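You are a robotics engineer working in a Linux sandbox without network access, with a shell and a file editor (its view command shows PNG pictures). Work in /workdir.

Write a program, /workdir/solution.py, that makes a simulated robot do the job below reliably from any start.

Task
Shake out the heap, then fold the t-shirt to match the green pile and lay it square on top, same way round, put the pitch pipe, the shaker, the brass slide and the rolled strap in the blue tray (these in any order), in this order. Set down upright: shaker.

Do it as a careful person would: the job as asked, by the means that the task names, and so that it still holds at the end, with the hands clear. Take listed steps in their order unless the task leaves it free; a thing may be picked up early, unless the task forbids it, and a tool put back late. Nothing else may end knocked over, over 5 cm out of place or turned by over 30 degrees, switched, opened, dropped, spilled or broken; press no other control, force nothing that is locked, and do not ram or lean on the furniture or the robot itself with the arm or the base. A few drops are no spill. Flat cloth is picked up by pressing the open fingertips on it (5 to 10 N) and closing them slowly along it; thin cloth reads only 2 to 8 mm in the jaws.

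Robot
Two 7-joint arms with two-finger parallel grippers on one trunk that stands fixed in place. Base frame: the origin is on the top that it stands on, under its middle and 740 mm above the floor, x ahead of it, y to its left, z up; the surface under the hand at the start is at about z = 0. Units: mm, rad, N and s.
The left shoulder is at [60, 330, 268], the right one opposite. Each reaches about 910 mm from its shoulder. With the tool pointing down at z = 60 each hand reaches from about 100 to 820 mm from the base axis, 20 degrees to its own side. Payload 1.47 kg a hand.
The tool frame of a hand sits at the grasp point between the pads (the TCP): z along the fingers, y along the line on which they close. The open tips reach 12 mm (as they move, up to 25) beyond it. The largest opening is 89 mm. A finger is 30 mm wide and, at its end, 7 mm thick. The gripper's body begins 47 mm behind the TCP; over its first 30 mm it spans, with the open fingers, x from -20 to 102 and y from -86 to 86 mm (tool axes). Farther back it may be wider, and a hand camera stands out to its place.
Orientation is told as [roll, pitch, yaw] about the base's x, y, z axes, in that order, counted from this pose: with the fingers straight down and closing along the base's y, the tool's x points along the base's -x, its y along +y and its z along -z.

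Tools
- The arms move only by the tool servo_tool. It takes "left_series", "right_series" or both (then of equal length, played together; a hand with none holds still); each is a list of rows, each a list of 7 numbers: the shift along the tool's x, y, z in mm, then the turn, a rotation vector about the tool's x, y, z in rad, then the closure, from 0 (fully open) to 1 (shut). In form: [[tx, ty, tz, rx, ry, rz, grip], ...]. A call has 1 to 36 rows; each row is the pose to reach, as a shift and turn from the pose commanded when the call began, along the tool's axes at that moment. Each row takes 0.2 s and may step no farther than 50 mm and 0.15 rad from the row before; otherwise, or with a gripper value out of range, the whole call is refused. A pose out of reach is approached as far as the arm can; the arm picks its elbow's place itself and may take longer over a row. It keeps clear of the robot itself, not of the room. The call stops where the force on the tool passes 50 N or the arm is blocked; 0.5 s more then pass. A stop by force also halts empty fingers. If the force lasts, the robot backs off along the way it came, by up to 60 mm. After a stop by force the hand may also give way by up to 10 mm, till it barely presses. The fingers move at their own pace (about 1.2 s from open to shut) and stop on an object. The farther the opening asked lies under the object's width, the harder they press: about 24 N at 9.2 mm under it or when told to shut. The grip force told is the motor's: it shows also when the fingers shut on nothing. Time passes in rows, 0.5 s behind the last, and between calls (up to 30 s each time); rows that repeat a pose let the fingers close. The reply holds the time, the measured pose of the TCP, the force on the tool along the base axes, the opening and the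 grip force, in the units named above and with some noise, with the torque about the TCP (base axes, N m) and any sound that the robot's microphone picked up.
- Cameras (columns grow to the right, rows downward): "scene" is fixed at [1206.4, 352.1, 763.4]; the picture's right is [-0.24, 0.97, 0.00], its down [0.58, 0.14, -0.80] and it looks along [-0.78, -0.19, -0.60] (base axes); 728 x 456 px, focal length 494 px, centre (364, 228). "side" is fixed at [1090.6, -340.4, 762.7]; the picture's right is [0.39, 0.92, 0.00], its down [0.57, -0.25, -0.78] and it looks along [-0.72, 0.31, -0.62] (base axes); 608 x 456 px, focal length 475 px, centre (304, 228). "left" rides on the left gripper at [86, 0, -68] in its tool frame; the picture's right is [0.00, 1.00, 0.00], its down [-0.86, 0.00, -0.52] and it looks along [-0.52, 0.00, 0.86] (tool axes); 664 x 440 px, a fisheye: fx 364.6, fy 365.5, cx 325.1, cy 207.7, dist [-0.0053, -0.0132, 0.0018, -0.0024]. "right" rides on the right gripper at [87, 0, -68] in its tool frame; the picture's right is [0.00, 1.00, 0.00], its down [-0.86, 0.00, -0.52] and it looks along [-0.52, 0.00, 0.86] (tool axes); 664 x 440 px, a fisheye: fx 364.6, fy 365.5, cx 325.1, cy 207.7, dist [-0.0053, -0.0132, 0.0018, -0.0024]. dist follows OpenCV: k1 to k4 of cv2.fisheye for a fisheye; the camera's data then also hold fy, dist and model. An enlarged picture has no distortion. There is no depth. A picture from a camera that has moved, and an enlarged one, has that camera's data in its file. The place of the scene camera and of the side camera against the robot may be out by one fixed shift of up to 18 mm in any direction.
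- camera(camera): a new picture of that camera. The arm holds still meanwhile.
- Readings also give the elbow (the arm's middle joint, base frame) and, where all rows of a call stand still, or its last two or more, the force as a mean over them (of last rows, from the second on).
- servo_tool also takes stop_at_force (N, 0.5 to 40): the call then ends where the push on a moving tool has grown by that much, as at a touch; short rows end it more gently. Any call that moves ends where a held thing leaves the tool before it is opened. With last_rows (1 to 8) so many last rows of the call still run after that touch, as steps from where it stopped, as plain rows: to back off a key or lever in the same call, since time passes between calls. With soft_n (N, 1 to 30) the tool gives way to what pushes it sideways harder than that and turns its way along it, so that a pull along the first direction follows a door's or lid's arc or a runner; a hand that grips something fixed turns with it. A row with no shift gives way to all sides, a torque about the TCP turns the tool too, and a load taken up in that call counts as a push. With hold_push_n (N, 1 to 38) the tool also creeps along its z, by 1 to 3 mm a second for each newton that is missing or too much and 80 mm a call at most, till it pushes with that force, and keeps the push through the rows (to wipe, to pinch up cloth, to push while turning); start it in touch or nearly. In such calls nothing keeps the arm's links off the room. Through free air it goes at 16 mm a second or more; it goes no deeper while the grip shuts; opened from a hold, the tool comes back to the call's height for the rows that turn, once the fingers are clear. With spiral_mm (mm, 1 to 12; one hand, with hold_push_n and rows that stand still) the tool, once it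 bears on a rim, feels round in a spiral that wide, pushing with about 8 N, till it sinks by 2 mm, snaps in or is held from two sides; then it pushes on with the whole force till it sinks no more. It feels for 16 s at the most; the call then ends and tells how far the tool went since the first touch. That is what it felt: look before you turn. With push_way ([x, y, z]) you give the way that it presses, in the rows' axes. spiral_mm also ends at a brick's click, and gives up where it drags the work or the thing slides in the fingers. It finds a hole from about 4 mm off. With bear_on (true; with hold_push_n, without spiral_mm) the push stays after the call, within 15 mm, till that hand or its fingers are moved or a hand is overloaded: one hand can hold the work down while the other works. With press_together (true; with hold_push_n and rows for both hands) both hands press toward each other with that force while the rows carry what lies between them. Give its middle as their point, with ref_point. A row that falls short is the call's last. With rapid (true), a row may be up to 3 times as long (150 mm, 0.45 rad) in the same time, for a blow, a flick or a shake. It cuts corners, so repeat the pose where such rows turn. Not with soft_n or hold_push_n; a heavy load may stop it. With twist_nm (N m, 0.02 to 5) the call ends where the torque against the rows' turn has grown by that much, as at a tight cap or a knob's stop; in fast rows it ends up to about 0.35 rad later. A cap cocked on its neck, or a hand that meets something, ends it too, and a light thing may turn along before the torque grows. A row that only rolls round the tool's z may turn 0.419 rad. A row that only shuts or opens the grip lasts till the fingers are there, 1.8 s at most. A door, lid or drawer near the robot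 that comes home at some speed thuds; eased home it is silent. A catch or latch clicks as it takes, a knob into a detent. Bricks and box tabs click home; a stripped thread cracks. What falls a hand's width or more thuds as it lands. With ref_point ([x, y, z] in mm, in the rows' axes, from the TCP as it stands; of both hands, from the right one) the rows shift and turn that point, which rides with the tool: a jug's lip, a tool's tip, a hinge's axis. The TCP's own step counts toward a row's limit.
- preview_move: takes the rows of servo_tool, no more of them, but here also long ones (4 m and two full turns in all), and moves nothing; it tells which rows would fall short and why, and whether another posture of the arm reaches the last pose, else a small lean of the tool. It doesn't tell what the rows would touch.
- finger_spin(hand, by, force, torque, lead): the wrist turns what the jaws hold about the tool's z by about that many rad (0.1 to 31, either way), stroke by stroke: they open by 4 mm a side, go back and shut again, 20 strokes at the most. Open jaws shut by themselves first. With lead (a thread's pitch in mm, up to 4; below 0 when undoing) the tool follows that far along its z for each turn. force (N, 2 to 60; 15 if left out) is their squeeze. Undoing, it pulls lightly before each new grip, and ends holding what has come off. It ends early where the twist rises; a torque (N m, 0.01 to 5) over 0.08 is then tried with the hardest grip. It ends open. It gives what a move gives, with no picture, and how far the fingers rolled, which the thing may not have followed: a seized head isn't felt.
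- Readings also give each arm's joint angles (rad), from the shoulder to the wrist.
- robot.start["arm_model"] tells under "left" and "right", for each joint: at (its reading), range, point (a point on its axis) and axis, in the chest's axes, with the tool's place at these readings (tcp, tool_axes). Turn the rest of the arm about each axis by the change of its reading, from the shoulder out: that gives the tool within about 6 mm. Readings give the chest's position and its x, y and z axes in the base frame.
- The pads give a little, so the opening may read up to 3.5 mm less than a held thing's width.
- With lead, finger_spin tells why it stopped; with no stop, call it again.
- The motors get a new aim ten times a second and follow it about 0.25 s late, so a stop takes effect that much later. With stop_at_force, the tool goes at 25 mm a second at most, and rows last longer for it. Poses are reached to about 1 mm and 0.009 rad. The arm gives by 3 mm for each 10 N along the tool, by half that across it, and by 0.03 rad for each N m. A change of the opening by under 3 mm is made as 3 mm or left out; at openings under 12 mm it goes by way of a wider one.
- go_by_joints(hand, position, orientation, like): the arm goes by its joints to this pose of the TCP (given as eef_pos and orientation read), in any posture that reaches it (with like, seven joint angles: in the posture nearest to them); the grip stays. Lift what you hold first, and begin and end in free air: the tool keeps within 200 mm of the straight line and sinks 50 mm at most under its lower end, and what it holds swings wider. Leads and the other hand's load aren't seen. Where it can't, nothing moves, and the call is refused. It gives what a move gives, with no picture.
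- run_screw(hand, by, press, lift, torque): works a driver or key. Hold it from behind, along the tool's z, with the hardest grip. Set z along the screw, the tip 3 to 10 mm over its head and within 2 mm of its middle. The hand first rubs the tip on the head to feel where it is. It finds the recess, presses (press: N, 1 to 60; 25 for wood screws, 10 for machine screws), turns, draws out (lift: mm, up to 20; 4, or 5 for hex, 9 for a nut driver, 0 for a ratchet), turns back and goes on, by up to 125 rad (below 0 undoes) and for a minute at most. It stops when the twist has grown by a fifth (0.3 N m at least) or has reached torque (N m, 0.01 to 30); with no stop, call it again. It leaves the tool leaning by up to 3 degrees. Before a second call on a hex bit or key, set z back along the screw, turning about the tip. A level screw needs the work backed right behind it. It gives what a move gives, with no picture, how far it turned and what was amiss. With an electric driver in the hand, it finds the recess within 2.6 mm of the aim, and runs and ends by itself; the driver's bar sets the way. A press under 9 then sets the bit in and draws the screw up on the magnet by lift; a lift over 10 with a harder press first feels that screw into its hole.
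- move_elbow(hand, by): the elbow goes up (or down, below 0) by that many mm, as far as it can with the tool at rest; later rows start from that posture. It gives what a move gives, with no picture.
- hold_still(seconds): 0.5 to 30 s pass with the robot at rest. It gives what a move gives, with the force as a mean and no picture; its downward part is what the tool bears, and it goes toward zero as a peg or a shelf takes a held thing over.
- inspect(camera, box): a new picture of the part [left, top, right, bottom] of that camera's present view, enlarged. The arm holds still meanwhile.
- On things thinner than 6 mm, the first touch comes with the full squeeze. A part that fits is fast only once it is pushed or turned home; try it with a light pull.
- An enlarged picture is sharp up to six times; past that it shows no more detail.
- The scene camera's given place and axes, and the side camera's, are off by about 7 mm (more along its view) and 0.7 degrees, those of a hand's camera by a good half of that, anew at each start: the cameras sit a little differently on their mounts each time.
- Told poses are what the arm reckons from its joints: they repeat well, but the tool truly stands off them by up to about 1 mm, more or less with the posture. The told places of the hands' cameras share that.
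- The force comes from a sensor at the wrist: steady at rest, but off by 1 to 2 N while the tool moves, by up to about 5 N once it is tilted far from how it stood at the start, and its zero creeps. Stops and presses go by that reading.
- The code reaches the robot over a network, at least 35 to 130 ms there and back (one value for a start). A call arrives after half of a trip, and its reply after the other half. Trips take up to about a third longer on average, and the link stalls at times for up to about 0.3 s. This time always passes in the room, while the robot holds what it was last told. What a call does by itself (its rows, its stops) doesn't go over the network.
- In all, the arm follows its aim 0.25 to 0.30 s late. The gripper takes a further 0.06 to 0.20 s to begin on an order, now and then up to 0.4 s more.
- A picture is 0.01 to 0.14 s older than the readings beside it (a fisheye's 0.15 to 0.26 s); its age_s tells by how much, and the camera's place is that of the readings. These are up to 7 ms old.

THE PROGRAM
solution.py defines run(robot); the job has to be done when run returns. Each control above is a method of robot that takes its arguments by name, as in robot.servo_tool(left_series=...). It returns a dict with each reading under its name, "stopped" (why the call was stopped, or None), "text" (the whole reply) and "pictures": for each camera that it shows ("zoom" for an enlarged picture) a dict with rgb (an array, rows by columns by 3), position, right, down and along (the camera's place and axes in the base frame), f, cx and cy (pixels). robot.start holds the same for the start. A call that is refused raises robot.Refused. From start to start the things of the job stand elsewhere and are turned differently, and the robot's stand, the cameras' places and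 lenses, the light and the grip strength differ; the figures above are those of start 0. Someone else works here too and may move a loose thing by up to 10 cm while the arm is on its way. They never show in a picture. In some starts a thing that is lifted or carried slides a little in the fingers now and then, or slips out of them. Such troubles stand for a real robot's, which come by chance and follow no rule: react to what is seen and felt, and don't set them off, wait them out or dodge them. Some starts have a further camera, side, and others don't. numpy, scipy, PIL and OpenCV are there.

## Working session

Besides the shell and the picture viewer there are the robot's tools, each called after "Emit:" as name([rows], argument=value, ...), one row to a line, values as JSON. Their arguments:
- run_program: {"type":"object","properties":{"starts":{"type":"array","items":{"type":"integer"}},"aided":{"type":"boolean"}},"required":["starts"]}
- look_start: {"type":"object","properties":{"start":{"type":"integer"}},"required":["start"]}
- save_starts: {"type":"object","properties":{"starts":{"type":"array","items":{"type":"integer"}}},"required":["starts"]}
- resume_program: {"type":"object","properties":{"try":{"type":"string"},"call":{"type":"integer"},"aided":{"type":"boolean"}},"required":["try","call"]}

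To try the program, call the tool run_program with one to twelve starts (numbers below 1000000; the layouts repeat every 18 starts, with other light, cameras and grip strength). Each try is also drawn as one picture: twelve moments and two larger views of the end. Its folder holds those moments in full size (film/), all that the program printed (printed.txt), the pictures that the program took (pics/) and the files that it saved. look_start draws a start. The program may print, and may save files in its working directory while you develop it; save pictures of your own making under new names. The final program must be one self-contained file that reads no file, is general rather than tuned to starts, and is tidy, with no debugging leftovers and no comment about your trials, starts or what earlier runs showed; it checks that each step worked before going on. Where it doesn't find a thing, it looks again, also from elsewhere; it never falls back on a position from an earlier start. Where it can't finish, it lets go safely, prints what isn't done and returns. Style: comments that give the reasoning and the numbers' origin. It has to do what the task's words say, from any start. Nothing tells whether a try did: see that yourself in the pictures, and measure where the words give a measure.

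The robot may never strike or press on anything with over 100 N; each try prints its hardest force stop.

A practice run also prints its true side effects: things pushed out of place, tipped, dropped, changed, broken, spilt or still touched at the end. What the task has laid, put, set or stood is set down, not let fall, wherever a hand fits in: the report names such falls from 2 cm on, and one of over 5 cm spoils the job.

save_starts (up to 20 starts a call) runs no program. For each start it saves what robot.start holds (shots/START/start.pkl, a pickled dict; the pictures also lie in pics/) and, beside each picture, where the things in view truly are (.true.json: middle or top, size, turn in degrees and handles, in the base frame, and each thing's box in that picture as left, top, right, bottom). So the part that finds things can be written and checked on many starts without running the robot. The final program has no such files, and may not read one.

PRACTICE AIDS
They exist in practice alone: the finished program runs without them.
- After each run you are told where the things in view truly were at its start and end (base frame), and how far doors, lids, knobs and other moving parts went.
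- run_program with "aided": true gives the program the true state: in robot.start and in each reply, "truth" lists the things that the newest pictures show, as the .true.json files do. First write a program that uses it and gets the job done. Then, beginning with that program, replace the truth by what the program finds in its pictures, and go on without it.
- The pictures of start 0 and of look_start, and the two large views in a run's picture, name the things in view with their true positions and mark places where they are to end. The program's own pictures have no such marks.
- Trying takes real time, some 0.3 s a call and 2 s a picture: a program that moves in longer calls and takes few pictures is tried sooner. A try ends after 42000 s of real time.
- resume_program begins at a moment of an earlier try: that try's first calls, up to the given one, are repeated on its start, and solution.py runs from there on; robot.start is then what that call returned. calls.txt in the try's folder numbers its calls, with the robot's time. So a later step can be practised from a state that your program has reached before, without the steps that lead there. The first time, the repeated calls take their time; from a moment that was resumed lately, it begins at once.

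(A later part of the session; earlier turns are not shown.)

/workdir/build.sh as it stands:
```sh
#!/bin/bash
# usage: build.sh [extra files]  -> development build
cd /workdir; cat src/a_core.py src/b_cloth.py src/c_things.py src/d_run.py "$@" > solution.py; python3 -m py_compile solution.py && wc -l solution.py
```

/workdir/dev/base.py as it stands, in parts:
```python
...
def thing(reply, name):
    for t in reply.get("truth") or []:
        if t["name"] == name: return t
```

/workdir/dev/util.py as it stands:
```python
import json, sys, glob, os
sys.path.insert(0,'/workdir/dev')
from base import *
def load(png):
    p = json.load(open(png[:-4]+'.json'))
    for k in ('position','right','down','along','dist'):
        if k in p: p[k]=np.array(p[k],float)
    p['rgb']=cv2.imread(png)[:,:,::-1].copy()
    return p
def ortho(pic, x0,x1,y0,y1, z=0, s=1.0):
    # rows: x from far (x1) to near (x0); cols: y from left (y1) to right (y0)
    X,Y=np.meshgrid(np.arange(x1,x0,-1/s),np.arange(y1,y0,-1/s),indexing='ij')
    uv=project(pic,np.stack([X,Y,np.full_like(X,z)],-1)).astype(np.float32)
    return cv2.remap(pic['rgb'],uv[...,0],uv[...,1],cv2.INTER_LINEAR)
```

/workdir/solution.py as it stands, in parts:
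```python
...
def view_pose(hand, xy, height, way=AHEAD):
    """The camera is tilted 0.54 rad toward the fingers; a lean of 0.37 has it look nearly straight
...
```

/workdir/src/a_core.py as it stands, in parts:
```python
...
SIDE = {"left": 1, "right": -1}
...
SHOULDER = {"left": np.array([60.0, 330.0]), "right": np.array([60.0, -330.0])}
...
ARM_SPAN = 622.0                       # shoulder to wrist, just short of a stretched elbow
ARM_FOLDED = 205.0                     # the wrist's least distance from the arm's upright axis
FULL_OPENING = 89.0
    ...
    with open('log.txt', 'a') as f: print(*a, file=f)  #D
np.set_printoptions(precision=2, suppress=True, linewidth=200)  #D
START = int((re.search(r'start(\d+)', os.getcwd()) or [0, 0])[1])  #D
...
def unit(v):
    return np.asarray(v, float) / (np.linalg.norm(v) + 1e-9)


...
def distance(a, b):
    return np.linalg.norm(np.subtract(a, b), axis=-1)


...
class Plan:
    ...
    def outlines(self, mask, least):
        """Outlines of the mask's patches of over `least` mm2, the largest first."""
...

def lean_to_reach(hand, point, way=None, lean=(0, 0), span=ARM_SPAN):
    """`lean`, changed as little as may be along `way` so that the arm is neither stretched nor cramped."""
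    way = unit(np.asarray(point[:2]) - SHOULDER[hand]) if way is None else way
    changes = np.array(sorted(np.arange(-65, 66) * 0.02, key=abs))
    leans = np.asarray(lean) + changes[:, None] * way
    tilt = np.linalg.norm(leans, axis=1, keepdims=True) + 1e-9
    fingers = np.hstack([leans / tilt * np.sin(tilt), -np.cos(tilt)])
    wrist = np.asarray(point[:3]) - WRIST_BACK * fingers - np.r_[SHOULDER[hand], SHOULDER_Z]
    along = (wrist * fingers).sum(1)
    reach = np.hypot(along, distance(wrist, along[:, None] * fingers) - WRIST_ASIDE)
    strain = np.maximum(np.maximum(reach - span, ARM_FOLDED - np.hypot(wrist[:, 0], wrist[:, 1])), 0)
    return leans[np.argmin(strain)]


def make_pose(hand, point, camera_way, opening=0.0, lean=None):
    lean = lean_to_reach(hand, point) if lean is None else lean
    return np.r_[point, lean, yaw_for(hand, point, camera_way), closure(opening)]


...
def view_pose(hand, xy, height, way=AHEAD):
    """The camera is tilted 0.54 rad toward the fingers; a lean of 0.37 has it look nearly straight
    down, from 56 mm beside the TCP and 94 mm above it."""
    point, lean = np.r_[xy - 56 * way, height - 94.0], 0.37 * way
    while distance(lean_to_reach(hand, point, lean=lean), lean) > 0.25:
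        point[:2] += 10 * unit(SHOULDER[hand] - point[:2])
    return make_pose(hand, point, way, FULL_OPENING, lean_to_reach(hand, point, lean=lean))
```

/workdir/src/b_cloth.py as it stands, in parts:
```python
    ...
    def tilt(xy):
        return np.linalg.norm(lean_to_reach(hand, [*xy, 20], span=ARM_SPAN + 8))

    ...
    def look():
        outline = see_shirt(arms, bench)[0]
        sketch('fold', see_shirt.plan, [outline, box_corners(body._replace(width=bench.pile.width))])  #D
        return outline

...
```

```bash
cd /workdir; for n in 109 114; do ls -la --time-style=full-iso runs/013_start$n | cut -c24-120; tail -4 runs/013_start$n/log.txt | cut -c1-250; cat runs/013_start$n/printed.txt 2>/dev/null | tail -5; done; awk '/^mount/{c++} c==2' runs/013_start111/log.txt | head -6 | cut -c1-250; ls -la --time-style=full-iso runs/013_start111 | cut -c24-120; nproc; free -g | head -2
```

```text
nt  4096 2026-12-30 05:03:50.215721870 +0000 .
nt  4096 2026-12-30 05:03:34.255721287 +0000 ..
nt  4096 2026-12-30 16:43:34.785256372 +0000 .link
nt 64702 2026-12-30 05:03:43.085763829 +0000 k01_things.jpg
nt 62979 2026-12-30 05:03:50.222868323 +0000 k02_things.jpg
nt  3449 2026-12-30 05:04:45.530321667 +0000 log.txt
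nt  4096 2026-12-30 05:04:29.531342000 +0000 pics
nt     0 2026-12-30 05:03:34.776968984 +0000 printed.txt
nt 59170 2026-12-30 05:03:34.267476124 +0000 solution.py
mount [-0.11  0.27  2.82  0.35] [51, 20] 3.057849662436098 0.23513270141548048
mount [ 0.29  0.13 -4.49 -2.02] [42, 8] 8.280857976469207 0.35733454926750596
  t=20.1 dt=2.7 wall=7 n=8 {'rapid': True} l:[330.0, 580.1, 380.2] e=0 F[-0.1, -0.1, 0.2] w=88.8 r:[288.6, -321.1, 130.3] e=1 F[-0.1, 0.3, 0.0] w=0.0
  t=23.4 dt=3.3 wall=8 n=20 {'stop_at_force': 1.5} r:[289.3, -321.7, 73.0] e=43 F[-0.3, 0.3, 0.2] w=0.0 stopped in row 14 (right hand): the force on the tool changed by as much as was asked; the commanded pose now lies on the row's line, as far along

nt  4096 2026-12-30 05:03:49.103721830 +0000 .
nt  4096 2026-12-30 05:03:34.255721287 +0000 ..
nt  4096 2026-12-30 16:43:34.433256360 +0000 .link
nt 72302 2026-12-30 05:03:43.207068941 +0000 k01_things.jpg
nt 68040 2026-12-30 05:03:49.108133100 +0000 k02_things.jpg
nt  3390 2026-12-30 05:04:37.488602576 +0000 log.txt
nt  4096 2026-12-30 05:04:22.546754017 +0000 pics
nt     0 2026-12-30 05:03:34.414795785 +0000 printed.txt
nt 59170 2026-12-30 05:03:33.889217467 +0000 solution.py
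mount [-0.44  0.39 -2.79 -0.04] [55, 22] 4.188744477654126 0.24594022957847983
mount [-0.5   0.27 -2.03  0.85] [20, 12] 5.565204483604191 0.4738246965388839
  t=18.1 dt=2.7 wall=6 n=8 {'rapid': True} l:[329.6, 580.0, 379.6] e=1 F[0.2, 0.0, 0.0] w=88.8 r:[316.2, -306.1, 130.1] e=0 F[-0.2, -0.3, 0.1] w=0.0
  t=21.4 dt=3.3 wall=9 n=20 {'stop_at_force': 1.5} r:[316.8, -306.5, 73.8] e=44 F[-0.6, -0.1, -0.1] w=0.0 stopped in row 13 (right hand): the force on the tool changed by as much as was asked; the commanded pose now lies on the row's line, as far alo
mount [-0.65 -0.35  1.35 -1.7 ] [33, 5] 2.0394325297067724 0.3637761664170682
  t=17.1 dt=2.2 wall=4 n=7 {'rapid': True} l:[330.2, 581.0, 379.5] e=1 F[-0.4, 0.1, 0.3] w=88.9 r:[361.4, -241.9, 129.8] e=1 F[-0.5, -0.2, 0.1] w=0.0
  t=20.4 dt=3.3 wall=8 n=20 {'stop_at_force': 1.5} r:[360.8, -241.9, 73.3] e=43 F[0.0, -0.1, -0.1] w=0.0 stopped in row 13 (right hand): the force on the tool changed by as much as was asked; the commanded pose now lies on the row's line, as far alon
  t=21.8 dt=1.4 wall=5 n=4 {'rapid': True} l:[330.3, 580.6, 379.6] e=1 F[-0.6, 0.0, 0.2] w=88.9 r:[325.2, -242.2, 356.6] e=1 F[-0.1, -0.2, 0.5] w=60.1
  TRUTH [[570.0, -252.0, 2.0], [625.0, -255.0, 1.0], [662.0, -351.0, 1.0], [584.0, -170.0, 5.0]] [730.0, -266.0, 2.0] 120.0 0.21
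SKETCH 3 near [  60. -850.] (740, 1700) 05:04:02

nt    4096 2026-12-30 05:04:46.167723915 +0000 .
nt    4096 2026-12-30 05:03:34.255721287 +0000 ..
nt    1355 1970-01-01 00:00:00.000000000 +0000 calls.txt
nt    4096 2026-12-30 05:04:46.035723910 +0000 film
nt 1170639 1970-01-01 00:00:00.000000000 +0000 film.png
nt   67252 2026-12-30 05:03:06.701381827 +0000 k01_things.jpg
nt   64260 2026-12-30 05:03:12.872168710 +0000 k02_things.jpg
nt  128352 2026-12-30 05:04:02.686660340 +0000 k03_near.jpg
nt    5278 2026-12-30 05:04:34.687732163 +0000 log.txt
nt    4096 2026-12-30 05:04:07.635111155 +0000 pics
nt       0 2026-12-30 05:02:58.179480475 +0000 printed.txt
nt   59170 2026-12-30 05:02:57.684392805 +0000 solution.py
2
               total        used        free      shared  buff/cache   available
Mem:               3           0           3           0           0           3
```

```bash
cd /tmp/w; for p in "308,-322" "336,-306" "382,-242"; do timeout 10 python3 -c "
exec(open('/workdir/solution.py').read())
print(view_pose('right', np.array([$p],float), 450))"; echo "view over ($p): exit $?"; done; grep -n "while \|next(" /workdir/src/*.py
```

```text
view over (308,-322): exit 124
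view over (336,-306): exit 124
[ 326.   -242.    356.      0.33   -0.01   -3.14    0.  ]
view over (382,-242): exit 0
/workdir/src/a_core.py:348:        for first in range(0, len(next(iter(paths.values()))), 36):
/workdir/src/a_core.py:354:            log(f"  t={r['t']:.1f} dt={r['t']-t0:.1f} wall={time.time()-w0:.0f} n={len(next(iter(part.values())))}", options or "", *[f"{h[0]}:{r[h+'_eef_pos']} e={distance(r[h+'_eef_pos'], p[-1][:3]):.0f} F{r[h+'_force']} w={self.opening(h)}" for h, p in part.items()], *note)  #D
/workdir/src/a_core.py:427:    while distance(lean_to_reach(hand, point, lean=lean), lean) > 0.25:
/workdir/src/b_cloth.py:213:    shift = next(np.array([-10, SIDE[hand] * (mm + 8)]) for mm in range(0, 900, 5) if tilt(spot + [0, SIDE[hand] * mm]) < 0.55)
```

```bash
cd /workdir; python3 - <<'E'
s=open('src/a_core.py').read()
s=s.replace("def lean_to_reach(hand, point, way=None, lean=(0, 0), span=ARM_SPAN):","def lean_to_reach(hand, point, way=None, lean=(0, 0), span=ARM_SPAN, folded=ARM_FOLDED):")
s=s.replace("ARM_FOLDED - np.hypot(wrist","folded - np.hypot(wrist")
a=s.index("    point, lean = np.r_[xy - 56 * way")
s=s[:a]+'''    point, lean = np.r_[xy - 56 * way, height - 94.0], 0.37 * way
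    for _ in range(50):
        # This high up, the arm is never cramped.
        needed = lean_to_reach(hand, point, lean=lean, folded=0)
        if distance(needed, lean) < 0.25:
            break
        point[:2] += 10 * unit(SHOULDER[hand] - point[:2])
    return make_pose(hand, point, way, FULL_OPENING, needed)


'''
s=s.replace("np.set_printoptions(precision=2, suppress=True, linewidth=200)  #D","""np.set_printoptions(precision=2, suppress=True, linewidth=200, legacy='1.25')  #D
import signal  #D
def _stuck(*a): raise SystemError('too much processor time')  #D
try: signal.signal(signal.SIGVTALRM, _stuck)  #D
except ValueError: pass  #D
signal.setitimer(signal.ITIMER_VIRTUAL, 400, 5)  #D""")
open('src/a_core.py','w').write(s)
s=open('src/b_cloth.py').read()
s=s.replace("""    shift = next(np.array([-10, SIDE[hand] * (mm + 8)]) for mm in range(0, 900, 5) if tilt(spot + [0, SIDE[hand] * mm]) < 0.55)
""","""    way_to_go = next((mm for mm in range(0, 300, 5) if tilt(spot + [0, SIDE[hand] * mm]) < 0.55), 300)
    shift = np.array([-10, SIDE[hand] * (way_to_go + 8)])
""")
open('src/b_cloth.py','w').write(s)
E
cat > src/t_var.py <<'E'


_V = {0: (1, 140, 'collar'), 1: (1, 140, 'fold'), 2: (1, 110, 'fold'), 3: (1, 110, 'collar'), 4: (0, 140, 'collar'), 6: (0, 140, 'fold'),
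      7: (1, 125, 'collar'), 9: (1, 125, 'collar'), 10: (0, 125, 'collar'), 11: (1, 125, 'fold'), 12: (1, 140, 'fold'), 16: (0, 125, 'fold')}.get(START % 18, (1, 125, 'collar'))
VAR = dict(hem_first=_V[0], sleeve=_V[1], end=_V[2], hem_in=6)
E
cat > dev/fake2.py <<'E'
"""Stand-in robot without physics. Paints a flat scene for each picture; the shirt's outline is scripted. Catches coding errors, endless loops and over-long rows."""
import sys, pickle, json, glob, os, time, numpy as np, cv2
sys.path.insert(0,'/workdir/dev')
from util import load
from scipy.spatial.transform import Rotation as Rot
D=np.diag([-1.,1,-1])
class Refused(Exception): pass
class Fake:
    Refused=Refused
    def __init__(s,n):
        s.start=pickle.load(open(f'/workdir/shots/{n%18}/start.pkl','rb')); s.st=dict(s.start); s.st['text']=''; s.st['stopped']=None; s.width=3; s.calls=0; s.low=1e9
    def servo_tool(s,**k):
        s.st=dict(s.st); lim=3 if k.get('rapid') else 1; s.calls+=1; assert s.calls<900
        s.st['stopped']='touch' if k.get('stop_at_force') in (1.5,2.5,3) else None
        for h in ('left','right'):
            rows=k.get(h+'_series')
            if not rows: continue
            assert len(rows)<=36 and np.isfinite(rows).all()
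            prev=np.zeros(7)
            for r in rows:
                r=np.array(r); assert np.linalg.norm(r[:3]-prev[:3])<=50*lim,(r,prev)
                assert (Rot.from_rotvec(r[3:6])*Rot.from_rotvec(prev[3:6]).inv()).magnitude()<=0.15*lim,(r,prev); prev=r
            if k.get('stop_at_force')==1.5: r[:3]*=.57
            if k.get('stop_at_force')==2.5: r[:3]*=.3
            R=Rot.from_euler('xyz',s.st[h+'_orientation']).as_matrix()@D
            s.st[h+'_eef_pos']=[float(v) for v in np.round(s.st[h+'_eef_pos']+R@r[:3],1)]
            s.st[h+'_orientation']=list(Rot.from_matrix(R@Rot.from_rotvec(r[3:6]).as_matrix()@D).as_euler('xyz'))
            s.st[h+'_width']=round(max(s.width,89*(1-r[6])),1); n=len(rows)
            s.st[h+'_force']=[0,0,5. if s.st[h+'_eef_pos'][2]<40 else 0.]
        s.st['t']+=0.2*n+0.6
        return s.st
    def camera(s,camera): return {'pictures':{camera:s.pic}}
    def inspect(s,camera,box): return {'pictures':{'zoom':None}}
    def hold_still(s,seconds): return s.st
    def preview_move(s,**k):
        if max(map(len,k.values()))>36: print('preview too long'); raise Refused()
        return {'text':'every row is in reach'}
def outline(G,run,n,k):
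    fs=[f for f in sorted(glob.glob(f'/workdir/runs/{run}_start{n}/pics/*.png')) if ('left' in f or 'right' in f) and '000_' not in f]
    plan=G['Plan'](load(fs[k]),4); return plan,plan.outlines(plan.green,12000)[0]
def main(n):
    os.makedirs(f'/tmp/fake/x_start{n}',exist_ok=True); os.chdir(f'/tmp/fake/x_start{n}')
    for f in glob.glob('*'): os.remove(f)
    G={}; exec(compile(open('/workdir/solution.py').read(),'solution.py','exec'),G); G['sketch']=lambda *a:None
    T={}
    for f in glob.glob(f'/workdir/shots/{n}/pics/*.true.json'):
        for t in json.load(open(f))['things']: T[t['name']]=t
    r=Fake(n); r.pic=load('/workdir/runs/010_start2/pics/002_left.png')
    p=T['folded green t-shirt']; pile=G['Box'](np.array(p['centre'][:2]),G['way_of'](np.radians(p['yaw']+90)),216,179)
    heap=np.array(T['green t-shirt']['centre'][:2]); names=[k.name for k in G['KINDS']]
    things={k.name:G['Thing'](k,np.array(T[k.name]['centre'][:2]),None) for k in G['KINDS']}
    tray=G['Box'](np.array(T['lesson box']['top'][:2]),G['AHEAD'],156,146)
    board=G['box_corners'](pile)[:,1].max()+20; lane=min((board+min(t.xy[1] for t in things.values())-25)/2,board+245); far=heap[0]+100
    def survey(arms):
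        for xy in (pile.centre,heap,tray.centre): arms.look(xy+[20,0],450)
        G['feel_height'](arms,pile.centre)
        return G['Bench'](pile,48,lane,far),heap,(tray.centre+things['shaker'].xy)/2
    script=[(2,3,heap)]+([(10,4,heap+[0,30]),(10,5,None)] if n in (10,11,12) else [])+[(2,4,None),(2,5,None),(2,6,None),(2,7,None),(2,8,None)]
    def see_shirt(arms,bench,about=None,height=635):
        arms.look(np.array((bench.far-255,bench.lane) if about is None else about),height)
        m,k,at=script.pop(0) if len(script)>1 else script[0]
        plan,o=outline(G,'010',m,k); see_shirt.plan=plan
        return (o-o.mean(0)+at if at is not None else o+[min(far-35,670)+16-650,lane+(117 if m==2 else 41)]),0
    def outline_near(arms,xy,level):
        arms.look(xy+[20,0],450); return G['resample'](G['box_corners'](pile if level>30 else G['Box'](np.array(xy),G['AHEAD'],218,186)))
    def survey_things(arms,hand,about,*a):
        arms.look(about,450,hand); return tray,dict(things)
    old=G['pick_up']
    def pick_up(arms,hand,thing,*a):
        r.width=thing.kind.diameter; things[thing.kind.name]=thing._replace(xy=G['from_box'](tray,*thing.kind.slot)); return old(arms,hand,thing,*a)
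    G.update(survey=survey,see_shirt=see_shirt,outline_near=outline_near,survey_things=survey_things,still_there=lambda *a:True,pick_up=pick_up)
    t=time.time(); G['run'](r); print(n,'ok calls',r.calls,'sim',round(r.st['t']),'cpu',round(time.time()-t,1))
for n in map(int,sys.argv[1:]): main(n)
E
./build.sh src/t_var.py; timeout 500 python3 dev/fake2.py 0 2 3 4 5 6 7 8 9 10 11 12 13 14 15 16 17 2>&1 | tail -30
```

```text
1195 solution.py
0 ok calls 102 sim 178 cpu 0.9
Traceback (most recent call last):
  File "/workdir/dev/fake2.py", line 73, in <module>
    for n in map(int,sys.argv[1:]): main(n)
                                    ~~~~^^^
  File "/workdir/dev/fake2.py", line 49, in main
    p=T['folded green t-shirt']; pile=G['Box'](np.array(p['centre'][:2]),G['way_of'](np.radians(p['yaw']+90)),216,179)
      ~^^^^^^^^^^^^^^^^^^^^^^^^
KeyError: 'folded green t-shirt'
```

```bash
cd /workdir; python3 - <<'E'
s=open('dev/fake2.py').read()
s=s.replace("    p=T['folded green t-shirt']; pile","""    P={0:(318,-247,19),1:(289,-328,-8),2:(291,-470,2),3:(363,-249,3),4:(335,-202,-21),5:(351,-368,-15),6:(315,-309,13),7:(275,-93,-6),9:(315,-446,-20),10:(330,-397,4),11:(347,-467,-6),12:(331,-386,24),13:(355,-366,-21),15:(305,-212,-2),16:(243,-573,-21)}.get(n,(300,-330,0))
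    p=T.get('folded green t-shirt') or dict(centre=P,yaw=P[2]-90); pile""")
open('dev/fake2.py','w').write(s)
E
timeout 500 python3 dev/fake2.py 0 1 2 3 4 5 6 7 8 9 10 11 12 13 14 15 16 17 2>&1 | tail -30; grep -vE "^  t=" /tmp/fake/x_start10/log.txt | cut -c1-200; ls shots
```

```text
0 ok calls 102 sim 178 cpu 0.8
1 ok calls 102 sim 180 cpu 0.8
2 ok calls 102 sim 178 cpu 0.8
3 ok calls 105 sim 188 cpu 0.9
4 ok calls 85 sim 153 cpu 0.8
5 ok calls 102 sim 180 cpu 0.9
6 ok calls 85 sim 155 cpu 0.8
7 ok calls 105 sim 191 cpu 0.9
8 ok calls 102 sim 177 cpu 0.8
9 ok calls 102 sim 183 cpu 0.8
10 ok calls 104 sim 200 cpu 0.9
11 ok calls 117 sim 207 cpu 0.9
12 ok calls 121 sim 227 cpu 0.9
13 ok calls 102 sim 180 cpu 0.9
14 ok calls 102 sim 181 cpu 0.9
15 ok calls 105 sim 189 cpu 0.9
16 ok calls 85 sim 155 cpu 0.8
17 ok calls 105 sim 189 cpu 0.9
SPREAD None 42001.30370210204 17:23:55
SPREAD None 45146.571870372165 17:23:55
SPREAD None 100115.34691394394 17:23:56
SPREAD (array([624.  , 141.69]), array([ 645.14, -162.84])) 91745.90875622974 17:23:56
BODY Box(centre=array([469.52, -46.28]), axis=array([1.  , 0.01]), length=424.3358156900076, width=314.37731994396006) 17:23:56
sleeve 1 [124.92 196.31] 196.3080071754846
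sleeve -1 [ 126.   -189.73] 189.7316700299107
hem corner 1 7.238761801349767 79.15534008749289
hem corner -1 5.20593840698163 -98.20855261880159
half Box(centre=array([477.07, -46.19]), axis=array([1.  , 0.01]), length=431.3981186123648, width=314.37731994396006) 26.26092819435428 14.601881387635217 -28.65904680671906
HOLD 0.04 (-1, 0.15, 0) 0.04 (-1, 0.15, 0)
PACKET Box(centre=array([584.91, -44.95]), axis=array([1.  , 0.01]), length=220.12473620632306, width=188.49487907742343) 17:23:56
transfer Box(centre=array([584.91, -44.95]), axis=array([1.  , 0.01]), length=220.12473620632306, width=188.49487907742343) 34 168.12473620632306 [660.97 -44.07] [ 387.98 -386.96]
HOLD 0.04 (-1, 0.15, 0) 0.04 (-1, 0.15, 0)
LAID Box(centre=array([ 330., -390.]), axis=array([1.  , 0.05]), length=216.00000222207504, width=179.000002683967) [-108.   -89.5] [108.   89.5] Box(centre=array([ 330., -390.]), axis=array([1.  , 0.
grasp brass slide 7.6 [1. 0.] 0 27.9
   set brass slide True -5.0
grasp rolled strap 7.0 [1. 0.] 0 33.0
   set rolled strap True -5.000341796874999
grasp pitch pipe 5.6 [0.71 0.71] 0 16.0
   set pitch pipe True -4.986279296875001
grasp shaker 5.6 [1. 0.] 0 59.6
   set shaker True -5.015966796874999
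LEFT OUT []
0
1
10
11
12
13
14
15
16
17
2
3
4
5
6
7
8
9
```

```bash
cd /workdir && ls && cat build.sh && wc -l src/*.py solution.py && cat src/t_var.py && cat src/d_run.py
```

```text
__pycache__
build.sh
dev
pics
runs
shots
solution.py
src
start0
viz
#!/bin/bash
# usage: build.sh [extra files]  -> development build
cd /workdir; cat src/a_core.py src/b_cloth.py src/c_things.py src/d_run.py "$@" > solution.py; python3 -m py_compile solution.py && wc -l solution.py
   440 src/a_core.py
   464 src/b_cloth.py
   219 src/c_things.py
    67 src/d_run.py
    21 src/t_dry.py
    15 src/t_things.py
     5 src/t_var.py
  1195 solution.py
  2426 total


_V = {0: (1, 140, 'collar'), 1: (1, 140, 'fold'), 2: (1, 110, 'fold'), 3: (1, 110, 'collar'), 4: (0, 140, 'collar'), 6: (0, 140, 'fold'),
      7: (1, 125, 'collar'), 9: (1, 125, 'collar'), 10: (0, 125, 'collar'), 11: (1, 125, 'fold'), 12: (1, 140, 'fold'), 16: (0, 125, 'fold')}.get(START % 18, (1, 125, 'collar'))
VAR = dict(hem_first=_V[0], sleeve=_V[1], end=_V[2], hem_in=6)
# ---------------------------------------------------------------- the job

def feel_height(arms, xy):
    """The height of what lies there, by a light touch."""
    hand = hand_at(xy)
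    arms.travel({hand: [make_pose(hand, [*xy, 130], AHEAD)] * 2})
    if not arms.feel({hand: moved(arms.aim[hand], up=-100)}, step=5, force=1.5):
        raise Trouble("the pile was not felt")
    return arms.aim[hand][2] - tip_depth(0)


def survey(arms):
    """Finds the pile, the heap and the small things; returns the bench and the places of the other two."""
    greens, tray, things = [], None, {}
    for y in (-380, 380, 0, -600, 600):
        pic = arms.look(np.array([400, y]), 635)
        plan = Plan(pic, 30)
        if len(greens) < 2:
            # The pile is the squarer one, and shows its print.
            greens = sorted(plan.outlines(plan.green, SMALLEST_SHIRT)[:2], key=lambda o: -box_fill(o) - print_area(plan, o) / area(o))
        found, seen = find_things(pic)
        if found:
            tray, things = found, {**seen, **things}
        if len(greens) > 1 and len(things) > 2:
            break
    else:
        raise Trouble("the pile, the heap and the tray were not all found")
    pile, heap = greens
    places = np.array([thing.xy for thing in things.values()])
    about = (tray.centre + places.mean(0)) / 2
    arms.calibrate({hand_at(pile.mean(0)): pile.mean(0), other(hand_at(pile.mean(0))): about})
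    top = feel_height(arms, box_of(pile).centre)
    # The outline is that of the top shirt's rounded edge, 3 mm lower.
    pile = pile_box(outline_near(arms, box_of(pile).centre, top - 3))
    # The lane lies midway between the pile's board, 20 mm wider than the pile, and the small things,
    # but no farther from the board than the 245 mm that a sleeve reaches.
    side = np.sign(about[1] - pile.centre[1])
    board = (side * box_corners(pile)[:, 1]).max() + 20
    lane = side * min((board + (side * places[:, 1]).min() - 25) / 2, board + 245)
    far = see_shirt(arms, Bench(pile, top, lane, None), heap.mean(0) + [25, 0], 420)[0][:, 0].max()
    log('BENCH', pile, top, lane, far)  #D
    return Bench(pile, top, lane, far), heap.mean(0) + [25, 0], about


def let_go(arms, bench):
    """Lowers whatever cloth is held to the table, and opens the hands."""
    held = [hand for hand in HANDS if arms.aim[hand][6] > 0.95]
    down = side_by_side(450, bench.lane, 140, 60)
    if held and max(arms.aim[hand][2] for hand in held) > 120:
        arms.play(arms.paths({hand: down[hand] for hand in HANDS}))
    release(arms, {hand: (0, 0) for hand in HANDS})


def run(robot):
    arms = Arms(robot)
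    bench, heap, about = survey(arms)
    try:
        fold_shirt(arms, bench, heap)
    except Trouble as trouble:
        print("Not done: the shirt is not folded onto the pile;", trouble)
        log('FAILED', trouble)  #D
        let_go(arms, bench)
    left_out = fill_tray(arms, hand_at(about), about + [50, 0])
    log('LEFT OUT', left_out)  #D
    if left_out:
        print("Not done: not seen standing in the tray:", ", ".join(left_out))
    arms.travel({})
```

```bash
cd /workdir && cat src/a_core.py
```

```text
"""Shake out a t-shirt, fold it onto its pile, and put four small things in the tray.

All places come from the hand cameras. Their pictures are redrawn as plans seen from straight
above, so that outlines can be measured in the base frame. Units: mm, rad, N.
"""
import os, re, time  #D
from collections import namedtuple
from itertools import islice, permutations, product

import cv2
import numpy as np
from scipy.optimize import least_squares
from scipy.spatial.transform import Rotation

HANDS = ("left", "right")
SIDE = {"left": 1, "right": -1}
AHEAD = np.array([1.0, 0.0])
# From the robot's description and its arm model.
SHOULDER = {"left": np.array([60.0, 330.0]), "right": np.array([60.0, -330.0])}
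SHOULDER_Z = 268.0
WRIST_BACK, WRIST_ASIDE = 247.0, 76.0  # the wrist's place behind and beside the TCP
ARM_SPAN = 622.0                       # shoulder to wrist, just short of a stretched elbow
ARM_FOLDED = 205.0                     # the wrist's least distance from the arm's upright axis
FULL_OPENING = 89.0
FINGER_HALF_WIDTH = 15.0
TOOL_DOWN = np.diag([-1.0, 1.0, -1.0])
MOUNT_SPREAD = np.array([0.007, 0.007, 4, 4])  # how far a hand camera may be off, in rad and mm


class Trouble(Exception):
    """A step did not work."""


def log(*a):  #D
    with open('log.txt', 'a') as f: print(*a, file=f)  #D
np.set_printoptions(precision=2, suppress=True, linewidth=200, legacy='1.25')  #D
import signal  #D
def _stuck(*a): raise SystemError('too much processor time')  #D
try: signal.signal(signal.SIGVTALRM, _stuck)  #D
except ValueError: pass  #D
signal.setitimer(signal.ITIMER_VIRTUAL, 400, 5)  #D
START = int((re.search(r'start(\d+)', os.getcwd()) or [0, 0])[1])  #D
# ---------------------------------------------------------------- plane geometry

Box = namedtuple("Box", "centre axis length width")


def unit(v):
    return np.asarray(v, float) / (np.linalg.norm(v) + 1e-9)


def perp(v):
    return np.array([-v[1], v[0]])


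def heading(v):
    return np.arctan2(v[1], v[0])


def way_of(angle):
    return np.array([np.cos(angle), np.sin(angle)])


def wrap(angle):
    return (angle + np.pi) % (2 * np.pi) - np.pi


def distance(a, b):
    return np.linalg.norm(np.subtract(a, b), axis=-1)


def turned(v, angle):
    return np.cos(angle) * np.asarray(v) + np.sin(angle) * perp(v)


def hull(points):
    return cv2.convexHull(np.float32(points))[:, 0]


def area(outline):
    return cv2.contourArea(np.float32(outline))


def resample(outline):
    """Points 2 mm apart, running anticlockwise: the inside lies to their left."""
    if cv2.contourArea(np.float32(outline), True) < 0:
        outline = outline[::-1]
    p = np.vstack([outline, outline[:1]])
    run = np.r_[0, np.cumsum(distance(p[1:], p[:-1]))]
    at = np.arange(0, run[-1], 2.0)
    return np.c_[np.interp(at, run, p[:, 0]), np.interp(at, run, p[:, 1])]


def box_along(outline, axis):
    u, v = outline @ axis, outline @ perp(axis)
    centre = (u.max() + u.min()) / 2 * axis + (v.max() + v.min()) / 2 * perp(axis)
    return Box(centre, axis, np.ptp(u), np.ptp(v))


def box_of(outline, near=AHEAD):
    """The smallest rectangle round an outline, with its axis as near to `near` as may be."""
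    angle = np.radians(cv2.minAreaRect(np.float32(outline))[2])
    return box_along(outline, max((way_of(angle + k * np.pi / 2) for k in range(4)), key=lambda a: a @ near))


def box_fill(outline):
    box = box_of(outline)
    return area(outline) / (box.length * box.width)


def box_corners(box, margin=0.0):
    u, v = (box.length / 2 + margin) * box.axis, (box.width / 2 + margin) * perp(box.axis)
    return box.centre + np.array([u + v, v - u, -u - v, u - v])


def to_box(box, xy):
    return (np.asarray(xy) - box.centre) @ np.array([box.axis, perp(box.axis)]).T


def from_box(box, u, v):
    return box.centre + u * box.axis + v * perp(box.axis)


def outside_box(box, xy):
    """How far points lie outside a box; below zero inside it."""
    return (np.abs(to_box(box, xy)) - [box.length / 2, box.width / 2]).max(-1)


# ---------------------------------------------------------------- pictures

def project(pic, points):
    """Pixels of points of the base frame in a hand camera's fisheye picture."""
    d = np.asarray(points, float) - pic["position"]
    x, y, z = d @ pic["right"], d @ pic["down"], d @ pic["along"]
    r = np.hypot(x, y) + 1e-9
    t = np.arctan2(r, z)
    scale = t * np.polyval([*pic["dist"][::-1], 1], t * t) / r
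    return np.stack([pic["cx"] + pic["f"] * x * scale, pic["cy"] + pic["fy"] * y * scale], -1)


class Plan:
    """A picture redrawn from straight above, true for what lies on the level z.

    Rows run along x and columns along y; `span` is (x from, x to, y from, y to).
    """

    def __init__(self, pic, z, span=(60, 800, -850, 850), mm=2.0):
        self.eye, self.z, self.mm = np.asarray(pic["position"], float), z, mm
        self.origin = np.array([span[0], span[2]], float)
        x, y = np.meshgrid(np.arange(span[0], span[1], mm), np.arange(span[2], span[3], mm), indexing="ij")
        u, v = np.moveaxis(project(pic, np.dstack([x, y, np.full(x.shape, z)])).astype(np.float32), -1, 0)
        rows, columns = pic["rgb"].shape[:2]
        self.seen = (u > 1) & (u < columns - 2) & (v > 1) & (v < rows - 2)
        self.rgb = cv2.remap(cv2.GaussianBlur(np.float32(pic["rgb"]), (0, 0), 0.7), u, v, cv2.INTER_LINEAR)
        r, g, b = np.moveaxis(self.rgb, -1, 0)
        # Wood, fingers and print all hold more red than green, the tray more blue.
        self.green = self.seen & (g > 1.05 * r + 2) & (g > 1.2 * b + 2)

    def on_level(self, points):
        """Where points in space show in this plan."""
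        d = np.asarray(points, float) - self.eye
        return self.eye[:2] + d[..., :2] * (self.z - self.eye[2]) / d[..., 2:]

    def fill(self, polygon):
        cells = np.round((polygon - self.origin)[:, ::-1] / self.mm).astype(np.int32)
        return cv2.fillPoly(np.zeros(self.seen.shape, np.uint8), [cells], 1) > 0

    def shows_whole(self, outline):
        """Whether the outline keeps clear of the picture's edge."""
        inner = cv2.erode(np.uint8(self.seen), np.ones((5, 5), np.uint8), borderValue=0)
        return bool(inner[self.fill(outline)].all())

    def outlines(self, mask, least):
        """Outlines of the mask's patches of over `least` mm2, the largest first."""
        kernel = np.ones((3, 3), np.uint8)
        mask = cv2.morphologyEx(cv2.morphologyEx(np.uint8(mask), cv2.MORPH_OPEN, kernel), cv2.MORPH_CLOSE, kernel)
        found = [c[:, 0, ::-1] * self.mm + self.origin
                 for c in cv2.findContours(mask, cv2.RETR_EXTERNAL, cv2.CHAIN_APPROX_NONE)[0]]
        return sorted((resample(c) for c in found if area(c) > least), key=area, reverse=True)


def remounted(pic, error):
    """The picture with its camera turned about, and shifted along, its own right and down by `error`."""
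    axes = np.column_stack([pic["right"], pic["down"], pic["along"]])
    right, down, along = (axes @ Rotation.from_rotvec([*error[:2], 0]).as_matrix()).T
    return {**pic, "position": pic["position"] + axes[:, :2] @ error[2:], "right": right, "down": down, "along": along}


def mount_error(pairs):
    """The error of a camera's mount, from pairs of pictures taken at one spot but facing opposite ways.

    The error shifts the two plans of a pair against each other: a turn by more from higher up,
    a shift by the same from any height. Errors about and along the line of sight don't show, and matter little.
    """
    level, sights = 20.0, []
    for pair in pairs:
        x, y, _ = pair[0]["position"]
        plans = [Plan(pic, level, (x - 220, x + 220, y - 220, y + 220), mm=1.0) for pic in pair]
        first, second = (np.uint8(np.clip(110 * p.rgb[..., 1] / np.median(p.rgb[..., 1][plans[0].seen & plans[1].seen]), 0, 255)) for p in plans)
        shared = cv2.erode(np.uint8(plans[0].seen & plans[1].seen), np.ones((41, 41), np.uint8))
        spots = cv2.goodFeaturesToTrack(first, 120, 0.02, 8, mask=shared, blockSize=7)
        if spots is None:
            continue
        there = cv2.calcOpticalFlowPyrLK(first, second, spots, None, winSize=(31, 31))[0]
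        back = cv2.calcOpticalFlowPyrLK(second, first, there, None, winSize=(31, 31))[0]
        sure = distance(back, spots)[:, 0] < 0.7
        for pic, cells in zip(pair, (spots, there)):
            points = np.c_[cells[sure, 0, ::-1] + plans[0].origin, np.full(sure.sum(), level)]
            sights.append((pic, (points - pic["position"]) @ np.column_stack([pic["right"], pic["down"], pic["along"]])))

    def misfit(error):
        places = []
        for pic, rays in sights:
            pic = remounted(pic, error)
            rays = rays @ np.array([pic["right"], pic["down"], pic["along"]])
            places.append(pic["position"][:2] + rays[:, :2] * (level - pic["position"][2]) / rays[:, 2:])
        # The last term keeps near zero what the pictures leave open.
        return np.concatenate([(a - b).ravel() for a, b in zip(places[::2], places[1::2])] + [error / MOUNT_SPREAD])

    error = least_squares(misfit, np.zeros(4), loss="soft_l1", x_scale=MOUNT_SPREAD).x
    log('mount', error * np.repeat([57.3, 1], 2), [len(s[1]) for s in sights[::2]], np.median(np.abs(misfit(error * 0))), np.median(np.abs(misfit(error))))  #D
    return error


def sketch(name, plan, lines=(), points=()):  #D
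    k = plan.mm  #D
    im = np.clip(cv2.resize(plan.rgb[:, :, ::-1], None, fx=k, fy=k, interpolation=cv2.INTER_CUBIC) * 1.2, 0, 255).astype(np.uint8)  #D
    cell = lambda xy: np.round((np.asarray(xy) - plan.origin)[..., ::-1] + k / 2).astype(np.int32)  #D
    for l in lines: cv2.polylines(im, [cell(l)], True, (0, 255, 255), 1)  #D
    for p in points: cv2.circle(im, tuple(int(v) for v in cell(p)), 4, (0, 0, 255), -1)  #D
    sketch.n = getattr(sketch, 'n', 0) + 1  #D
    cv2.imwrite(f'k{sketch.n:02d}_{name}.jpg', im[::-1, ::-1])  #D
    log('SKETCH', sketch.n, name, plan.origin, im.shape[:2], time.strftime('%H:%M:%S'))  #D
# ---------------------------------------------------------------- arms
# A pose is [x, y, z, lean x, lean y, yaw, closure]. The tool is turned by the yaw about the
# vertical and then tilted so that the fingers point the way of the lean, by the lean's length.

def other(hand):
    return "left" if hand == "right" else "right"


def hand_at(xy):
    return "left" if xy[1] > 0 else "right"


def closure(opening):
    return 1 - opening / FULL_OPENING


def tip_depth(opening):
    """How far the tips reach past the TCP: they swing on an arc, from 25 mm to 12 when open."""
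    return 25 - 13 * (max(opening - 25, 0) / 64) ** 2


def tool_axes(pose):
    tilt = Rotation.from_rotvec([pose[4], -pose[3], 0])
    return (tilt * Rotation.from_rotvec([0, 0, pose[5]])).as_matrix() @ TOOL_DOWN


def lean_and_yaw(orientation):
    axes = Rotation.from_euler("xyz", orientation).as_matrix() @ TOOL_DOWN
    lean = unit(axes[:2, 2]) * np.arccos(np.clip(-axes[2, 2], -1, 1))
    upright = Rotation.from_rotvec([-lean[1], lean[0], 0]).as_matrix() @ axes @ TOOL_DOWN
    return np.r_[lean, heading(upright[:2, 0])]


def yaw_for(hand, xy, camera_way):
    """The yaw that puts the camera on that side of the tool, the fingers closing across it.

    The last joint turns 350 degrees, centred on the camera pointing away from the shoulder.
    """
    middle = heading(np.asarray(xy[:2]) - SHOULDER[hand]) - np.pi
    return middle + wrap(heading(-np.asarray(camera_way)) - middle)


def lean_to_reach(hand, point, way=None, lean=(0, 0), span=ARM_SPAN, folded=ARM_FOLDED):
    """`lean`, changed as little as may be along `way` so that the arm is neither stretched nor cramped."""
    way = unit(np.asarray(point[:2]) - SHOULDER[hand]) if way is None else way
    changes = np.array(sorted(np.arange(-65, 66) * 0.02, key=abs))
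    leans = np.asarray(lean) + changes[:, None] * way
    tilt = np.linalg.norm(leans, axis=1, keepdims=True) + 1e-9
    fingers = np.hstack([leans / tilt * np.sin(tilt), -np.cos(tilt)])
    wrist = np.asarray(point[:3]) - WRIST_BACK * fingers - np.r_[SHOULDER[hand], SHOULDER_Z]
    along = (wrist * fingers).sum(1)
    reach = np.hypot(along, distance(wrist, along[:, None] * fingers) - WRIST_ASIDE)
    strain = np.maximum(np.maximum(reach - span, folded - np.hypot(wrist[:, 0], wrist[:, 1])), 0)
    return leans[np.argmin(strain)]


def make_pose(hand, point, camera_way, opening=0.0, lean=None):
    lean = lean_to_reach(hand, point) if lean is None else lean
    return np.r_[point, lean, yaw_for(hand, point, camera_way), closure(opening)]


def moved(pose, by=(0, 0), up=0.0, opening=None):
    pose = pose + np.r_[by, up, 0, 0, 0, 0]
    if opening is not None:
        pose[6] = closure(opening)
    return pose


def in_turn(*stations):
    """From poses of the hands at each station to each hand's list of poses."""
    return {hand: [station[hand] for station in stations] for hand in stations[0]}


class Arms:
    """Moves the hands through poses of the base frame."""

    def __init__(self, robot):
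        self.robot, self.reply, self.aim = robot, robot.start, {}
        self.mount = {hand: np.zeros(4) for hand in HANDS}
        for hand in HANDS:
            # A reading gives the yaw within a turn only; the vertical joints tell which turn.
            q = self.reply[hand + "_joint angles"]
            yaw = -SIDE[hand] * (q[0] + q[2] - q[4] - q[6]) - np.pi
            self.aim[hand] = np.r_[np.zeros(5), yaw, closure(self.opening(hand))]
            self.read_pose(hand)

    def opening(self, hand):
        return self.reply[hand + "_width"]

    def upward_force(self, hand):
        return self.reply[hand + "_force"][2]

    def read_pose(self, hand):
        aim = self.aim[hand]
        aim[:3] = self.reply[hand + "_eef_pos"]
        aim[3:6] += wrap(lean_and_yaw(self.reply[hand + "_orientation"]) - aim[3:6])

    def paths(self, goals, step=45.0, turn=0.14):
        """Straight runs through each hand's goals, cut into rows that keep the hands in step."""
        paths = {hand: [self.aim[hand]] for hand in goals}
        for station in zip(*(np.atleast_2d(poses) for poses in goals.values())):
            changes = [goal - path[-1] for goal, path in zip(station, paths.values())]
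            rows = max(max(np.linalg.norm(d[:3]) / step, (np.hypot(d[3], d[4]) + abs(d[5])) / turn, 1) for d in changes)
            shares = np.linspace(0, 1, int(np.ceil(rows)) + 1)[1:, None]
            for change, path in zip(changes, paths.values()):
                path.extend(path[-1] + shares * change)
        return {hand: path[1:] for hand, path in paths.items()}

    def series(self, paths):
        arguments = {}
        for hand, path in paths.items():
            start, back = self.aim[hand], tool_axes(self.aim[hand]).T
            arguments[hand + "_series"] = [
                np.r_[back @ (pose[:3] - start[:3]), Rotation.from_matrix(back @ tool_axes(pose)).as_rotvec(),
                      np.clip(pose[6], 0, 1)].tolist() for pose in path]
        return arguments

    def play(self, paths, **options):
        """Runs the rows; returns why they were stopped, or None."""
        for first in range(0, len(next(iter(paths.values()))), 36):
            part = {hand: path[first:first + 36] for hand, path in paths.items()}
            t0, w0 = self.reply['t'], time.time()  #D
            self.reply = self.robot.servo_tool(**self.series(part), **options)
            r = self.reply  #D
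            note = [l[:190] for l in r["text"].split("\n") if not l.startswith(("left_", "right_", "t:", "chest", "stops so far")) and "joints allow" not in l]  #D
            log(f"  t={r['t']:.1f} dt={r['t']-t0:.1f} wall={time.time()-w0:.0f} n={len(next(iter(part.values())))}", options or "", *[f"{h[0]}:{r[h+'_eef_pos']} e={distance(r[h+'_eef_pos'], p[-1][:3]):.0f} F{r[h+'_force']} w={self.opening(h)}" for h, p in part.items()], *note)  #D
            for hand, path in part.items():
                self.aim[hand] = path[-1].copy()
                # Pressing makes the arm give by a few mm; more than that means it fell short.
                if self.reply["stopped"] or distance(self.reply[hand + "_eef_pos"], path[-1][:3]) > 9:
                    self.read_pose(hand)
            if self.reply["stopped"]:
                return self.reply["stopped"]
        return None

    def go(self, goals, step=45.0, turn=0.14, **options):
        stopped = self.play(self.paths(goals, step, turn), **options)
        if stopped:
            raise Trouble("a move was stopped: " + str(stopped))

    def hurry(self, goals):
        self.go(goals, step=110, turn=0.35, rapid=True)

    def feel(self, goals, step, force):
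        """Goes toward the goals till the tool meets that force; tells whether it did."""
        return bool(self.play(self.paths(goals, step), stop_at_force=force))

    def grip(self, hands, opening):
        self.go({hand: moved(self.aim[hand], opening=opening) for hand in hands})

    def can_reach(self, goals):
        paths = self.paths(goals, step=150, turn=0.6)
        try:
            return "every row is in reach" in self.robot.preview_move(**self.series(paths))["text"]
        except self.robot.Refused:
            return False

    def travel(self, goals, clear=170):
        """Up over all that stands on the table and on through the goals; an idle hand stands aside."""
        count = max(map(len, goals.values()), default=1)
        route = {}
        for hand in HANDS:
            aside = make_pose(hand, [330, SIDE[hand] * 580, 380], AHEAD, FULL_OPENING)
            risen = moved(self.aim[hand], up=max(clear - self.aim[hand][2], 0))
            route[hand] = [risen, *goals.get(hand, [aside] * count)]
        self.hurry(route)

    def picture(self, hand):
        r = self.robot.camera(camera=hand)  #D
        self.truth = {t['name']: t for t in r.get('truth') or []}  #D
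        t = self.truth.get('green t-shirt')  #D
        if t: log('  TRUTH', t.get('own_corners'), t.get('neck'), t.get('top_z'), t.get('lies_open'))  #D
        return remounted(r["pictures"][hand], self.mount[hand])  #D
        return remounted(self.robot.camera(camera=hand)["pictures"][hand], self.mount[hand])

    def calibrate(self, spots):
        """Finds how each camera sits on its mount, over a spot where there is something to see."""
        pictures = {hand: [] for hand in spots}
        for height, side in ((600, 1), (300, 1), (300, -1), (600, -1)):
            self.travel({hand: [view_pose(hand, xy, height, side * perp(unit(xy - SHOULDER[hand])))] * 2
                         for hand, xy in spots.items()})
            for hand in spots:
                pictures[hand].append(self.picture(hand))
        for hand, (high, low, low_turned, high_turned) in pictures.items():
            self.mount[hand] = mount_error([(high, high_turned), (low, low_turned)])

    def look(self, xy, height, hand=None):
        """A picture from that height over the place, or from as near to it as the arm gets."""
        hand = hand or hand_at(xy)
        # The pose is given twice, as rapid rows cut corners and the picture lags the readings.
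        self.travel({hand: [view_pose(hand, xy, height)] * 2})
        return self.picture(hand)


def view_pose(hand, xy, height, way=AHEAD):
    """The camera is tilted 0.54 rad toward the fingers; a lean of 0.37 has it look nearly straight
    down, from 56 mm beside the TCP and 94 mm above it."""
    point, lean = np.r_[xy - 56 * way, height - 94.0], 0.37 * way
    for _ in range(50):
        # This high up, the arm is never cramped.
        needed = lean_to_reach(hand, point, lean=lean, folded=0)
        if distance(needed, lean) < 0.25:
            break
        point[:2] += 10 * unit(SHOULDER[hand] - point[:2])
    return make_pose(hand, point, way, FULL_OPENING, needed)
```

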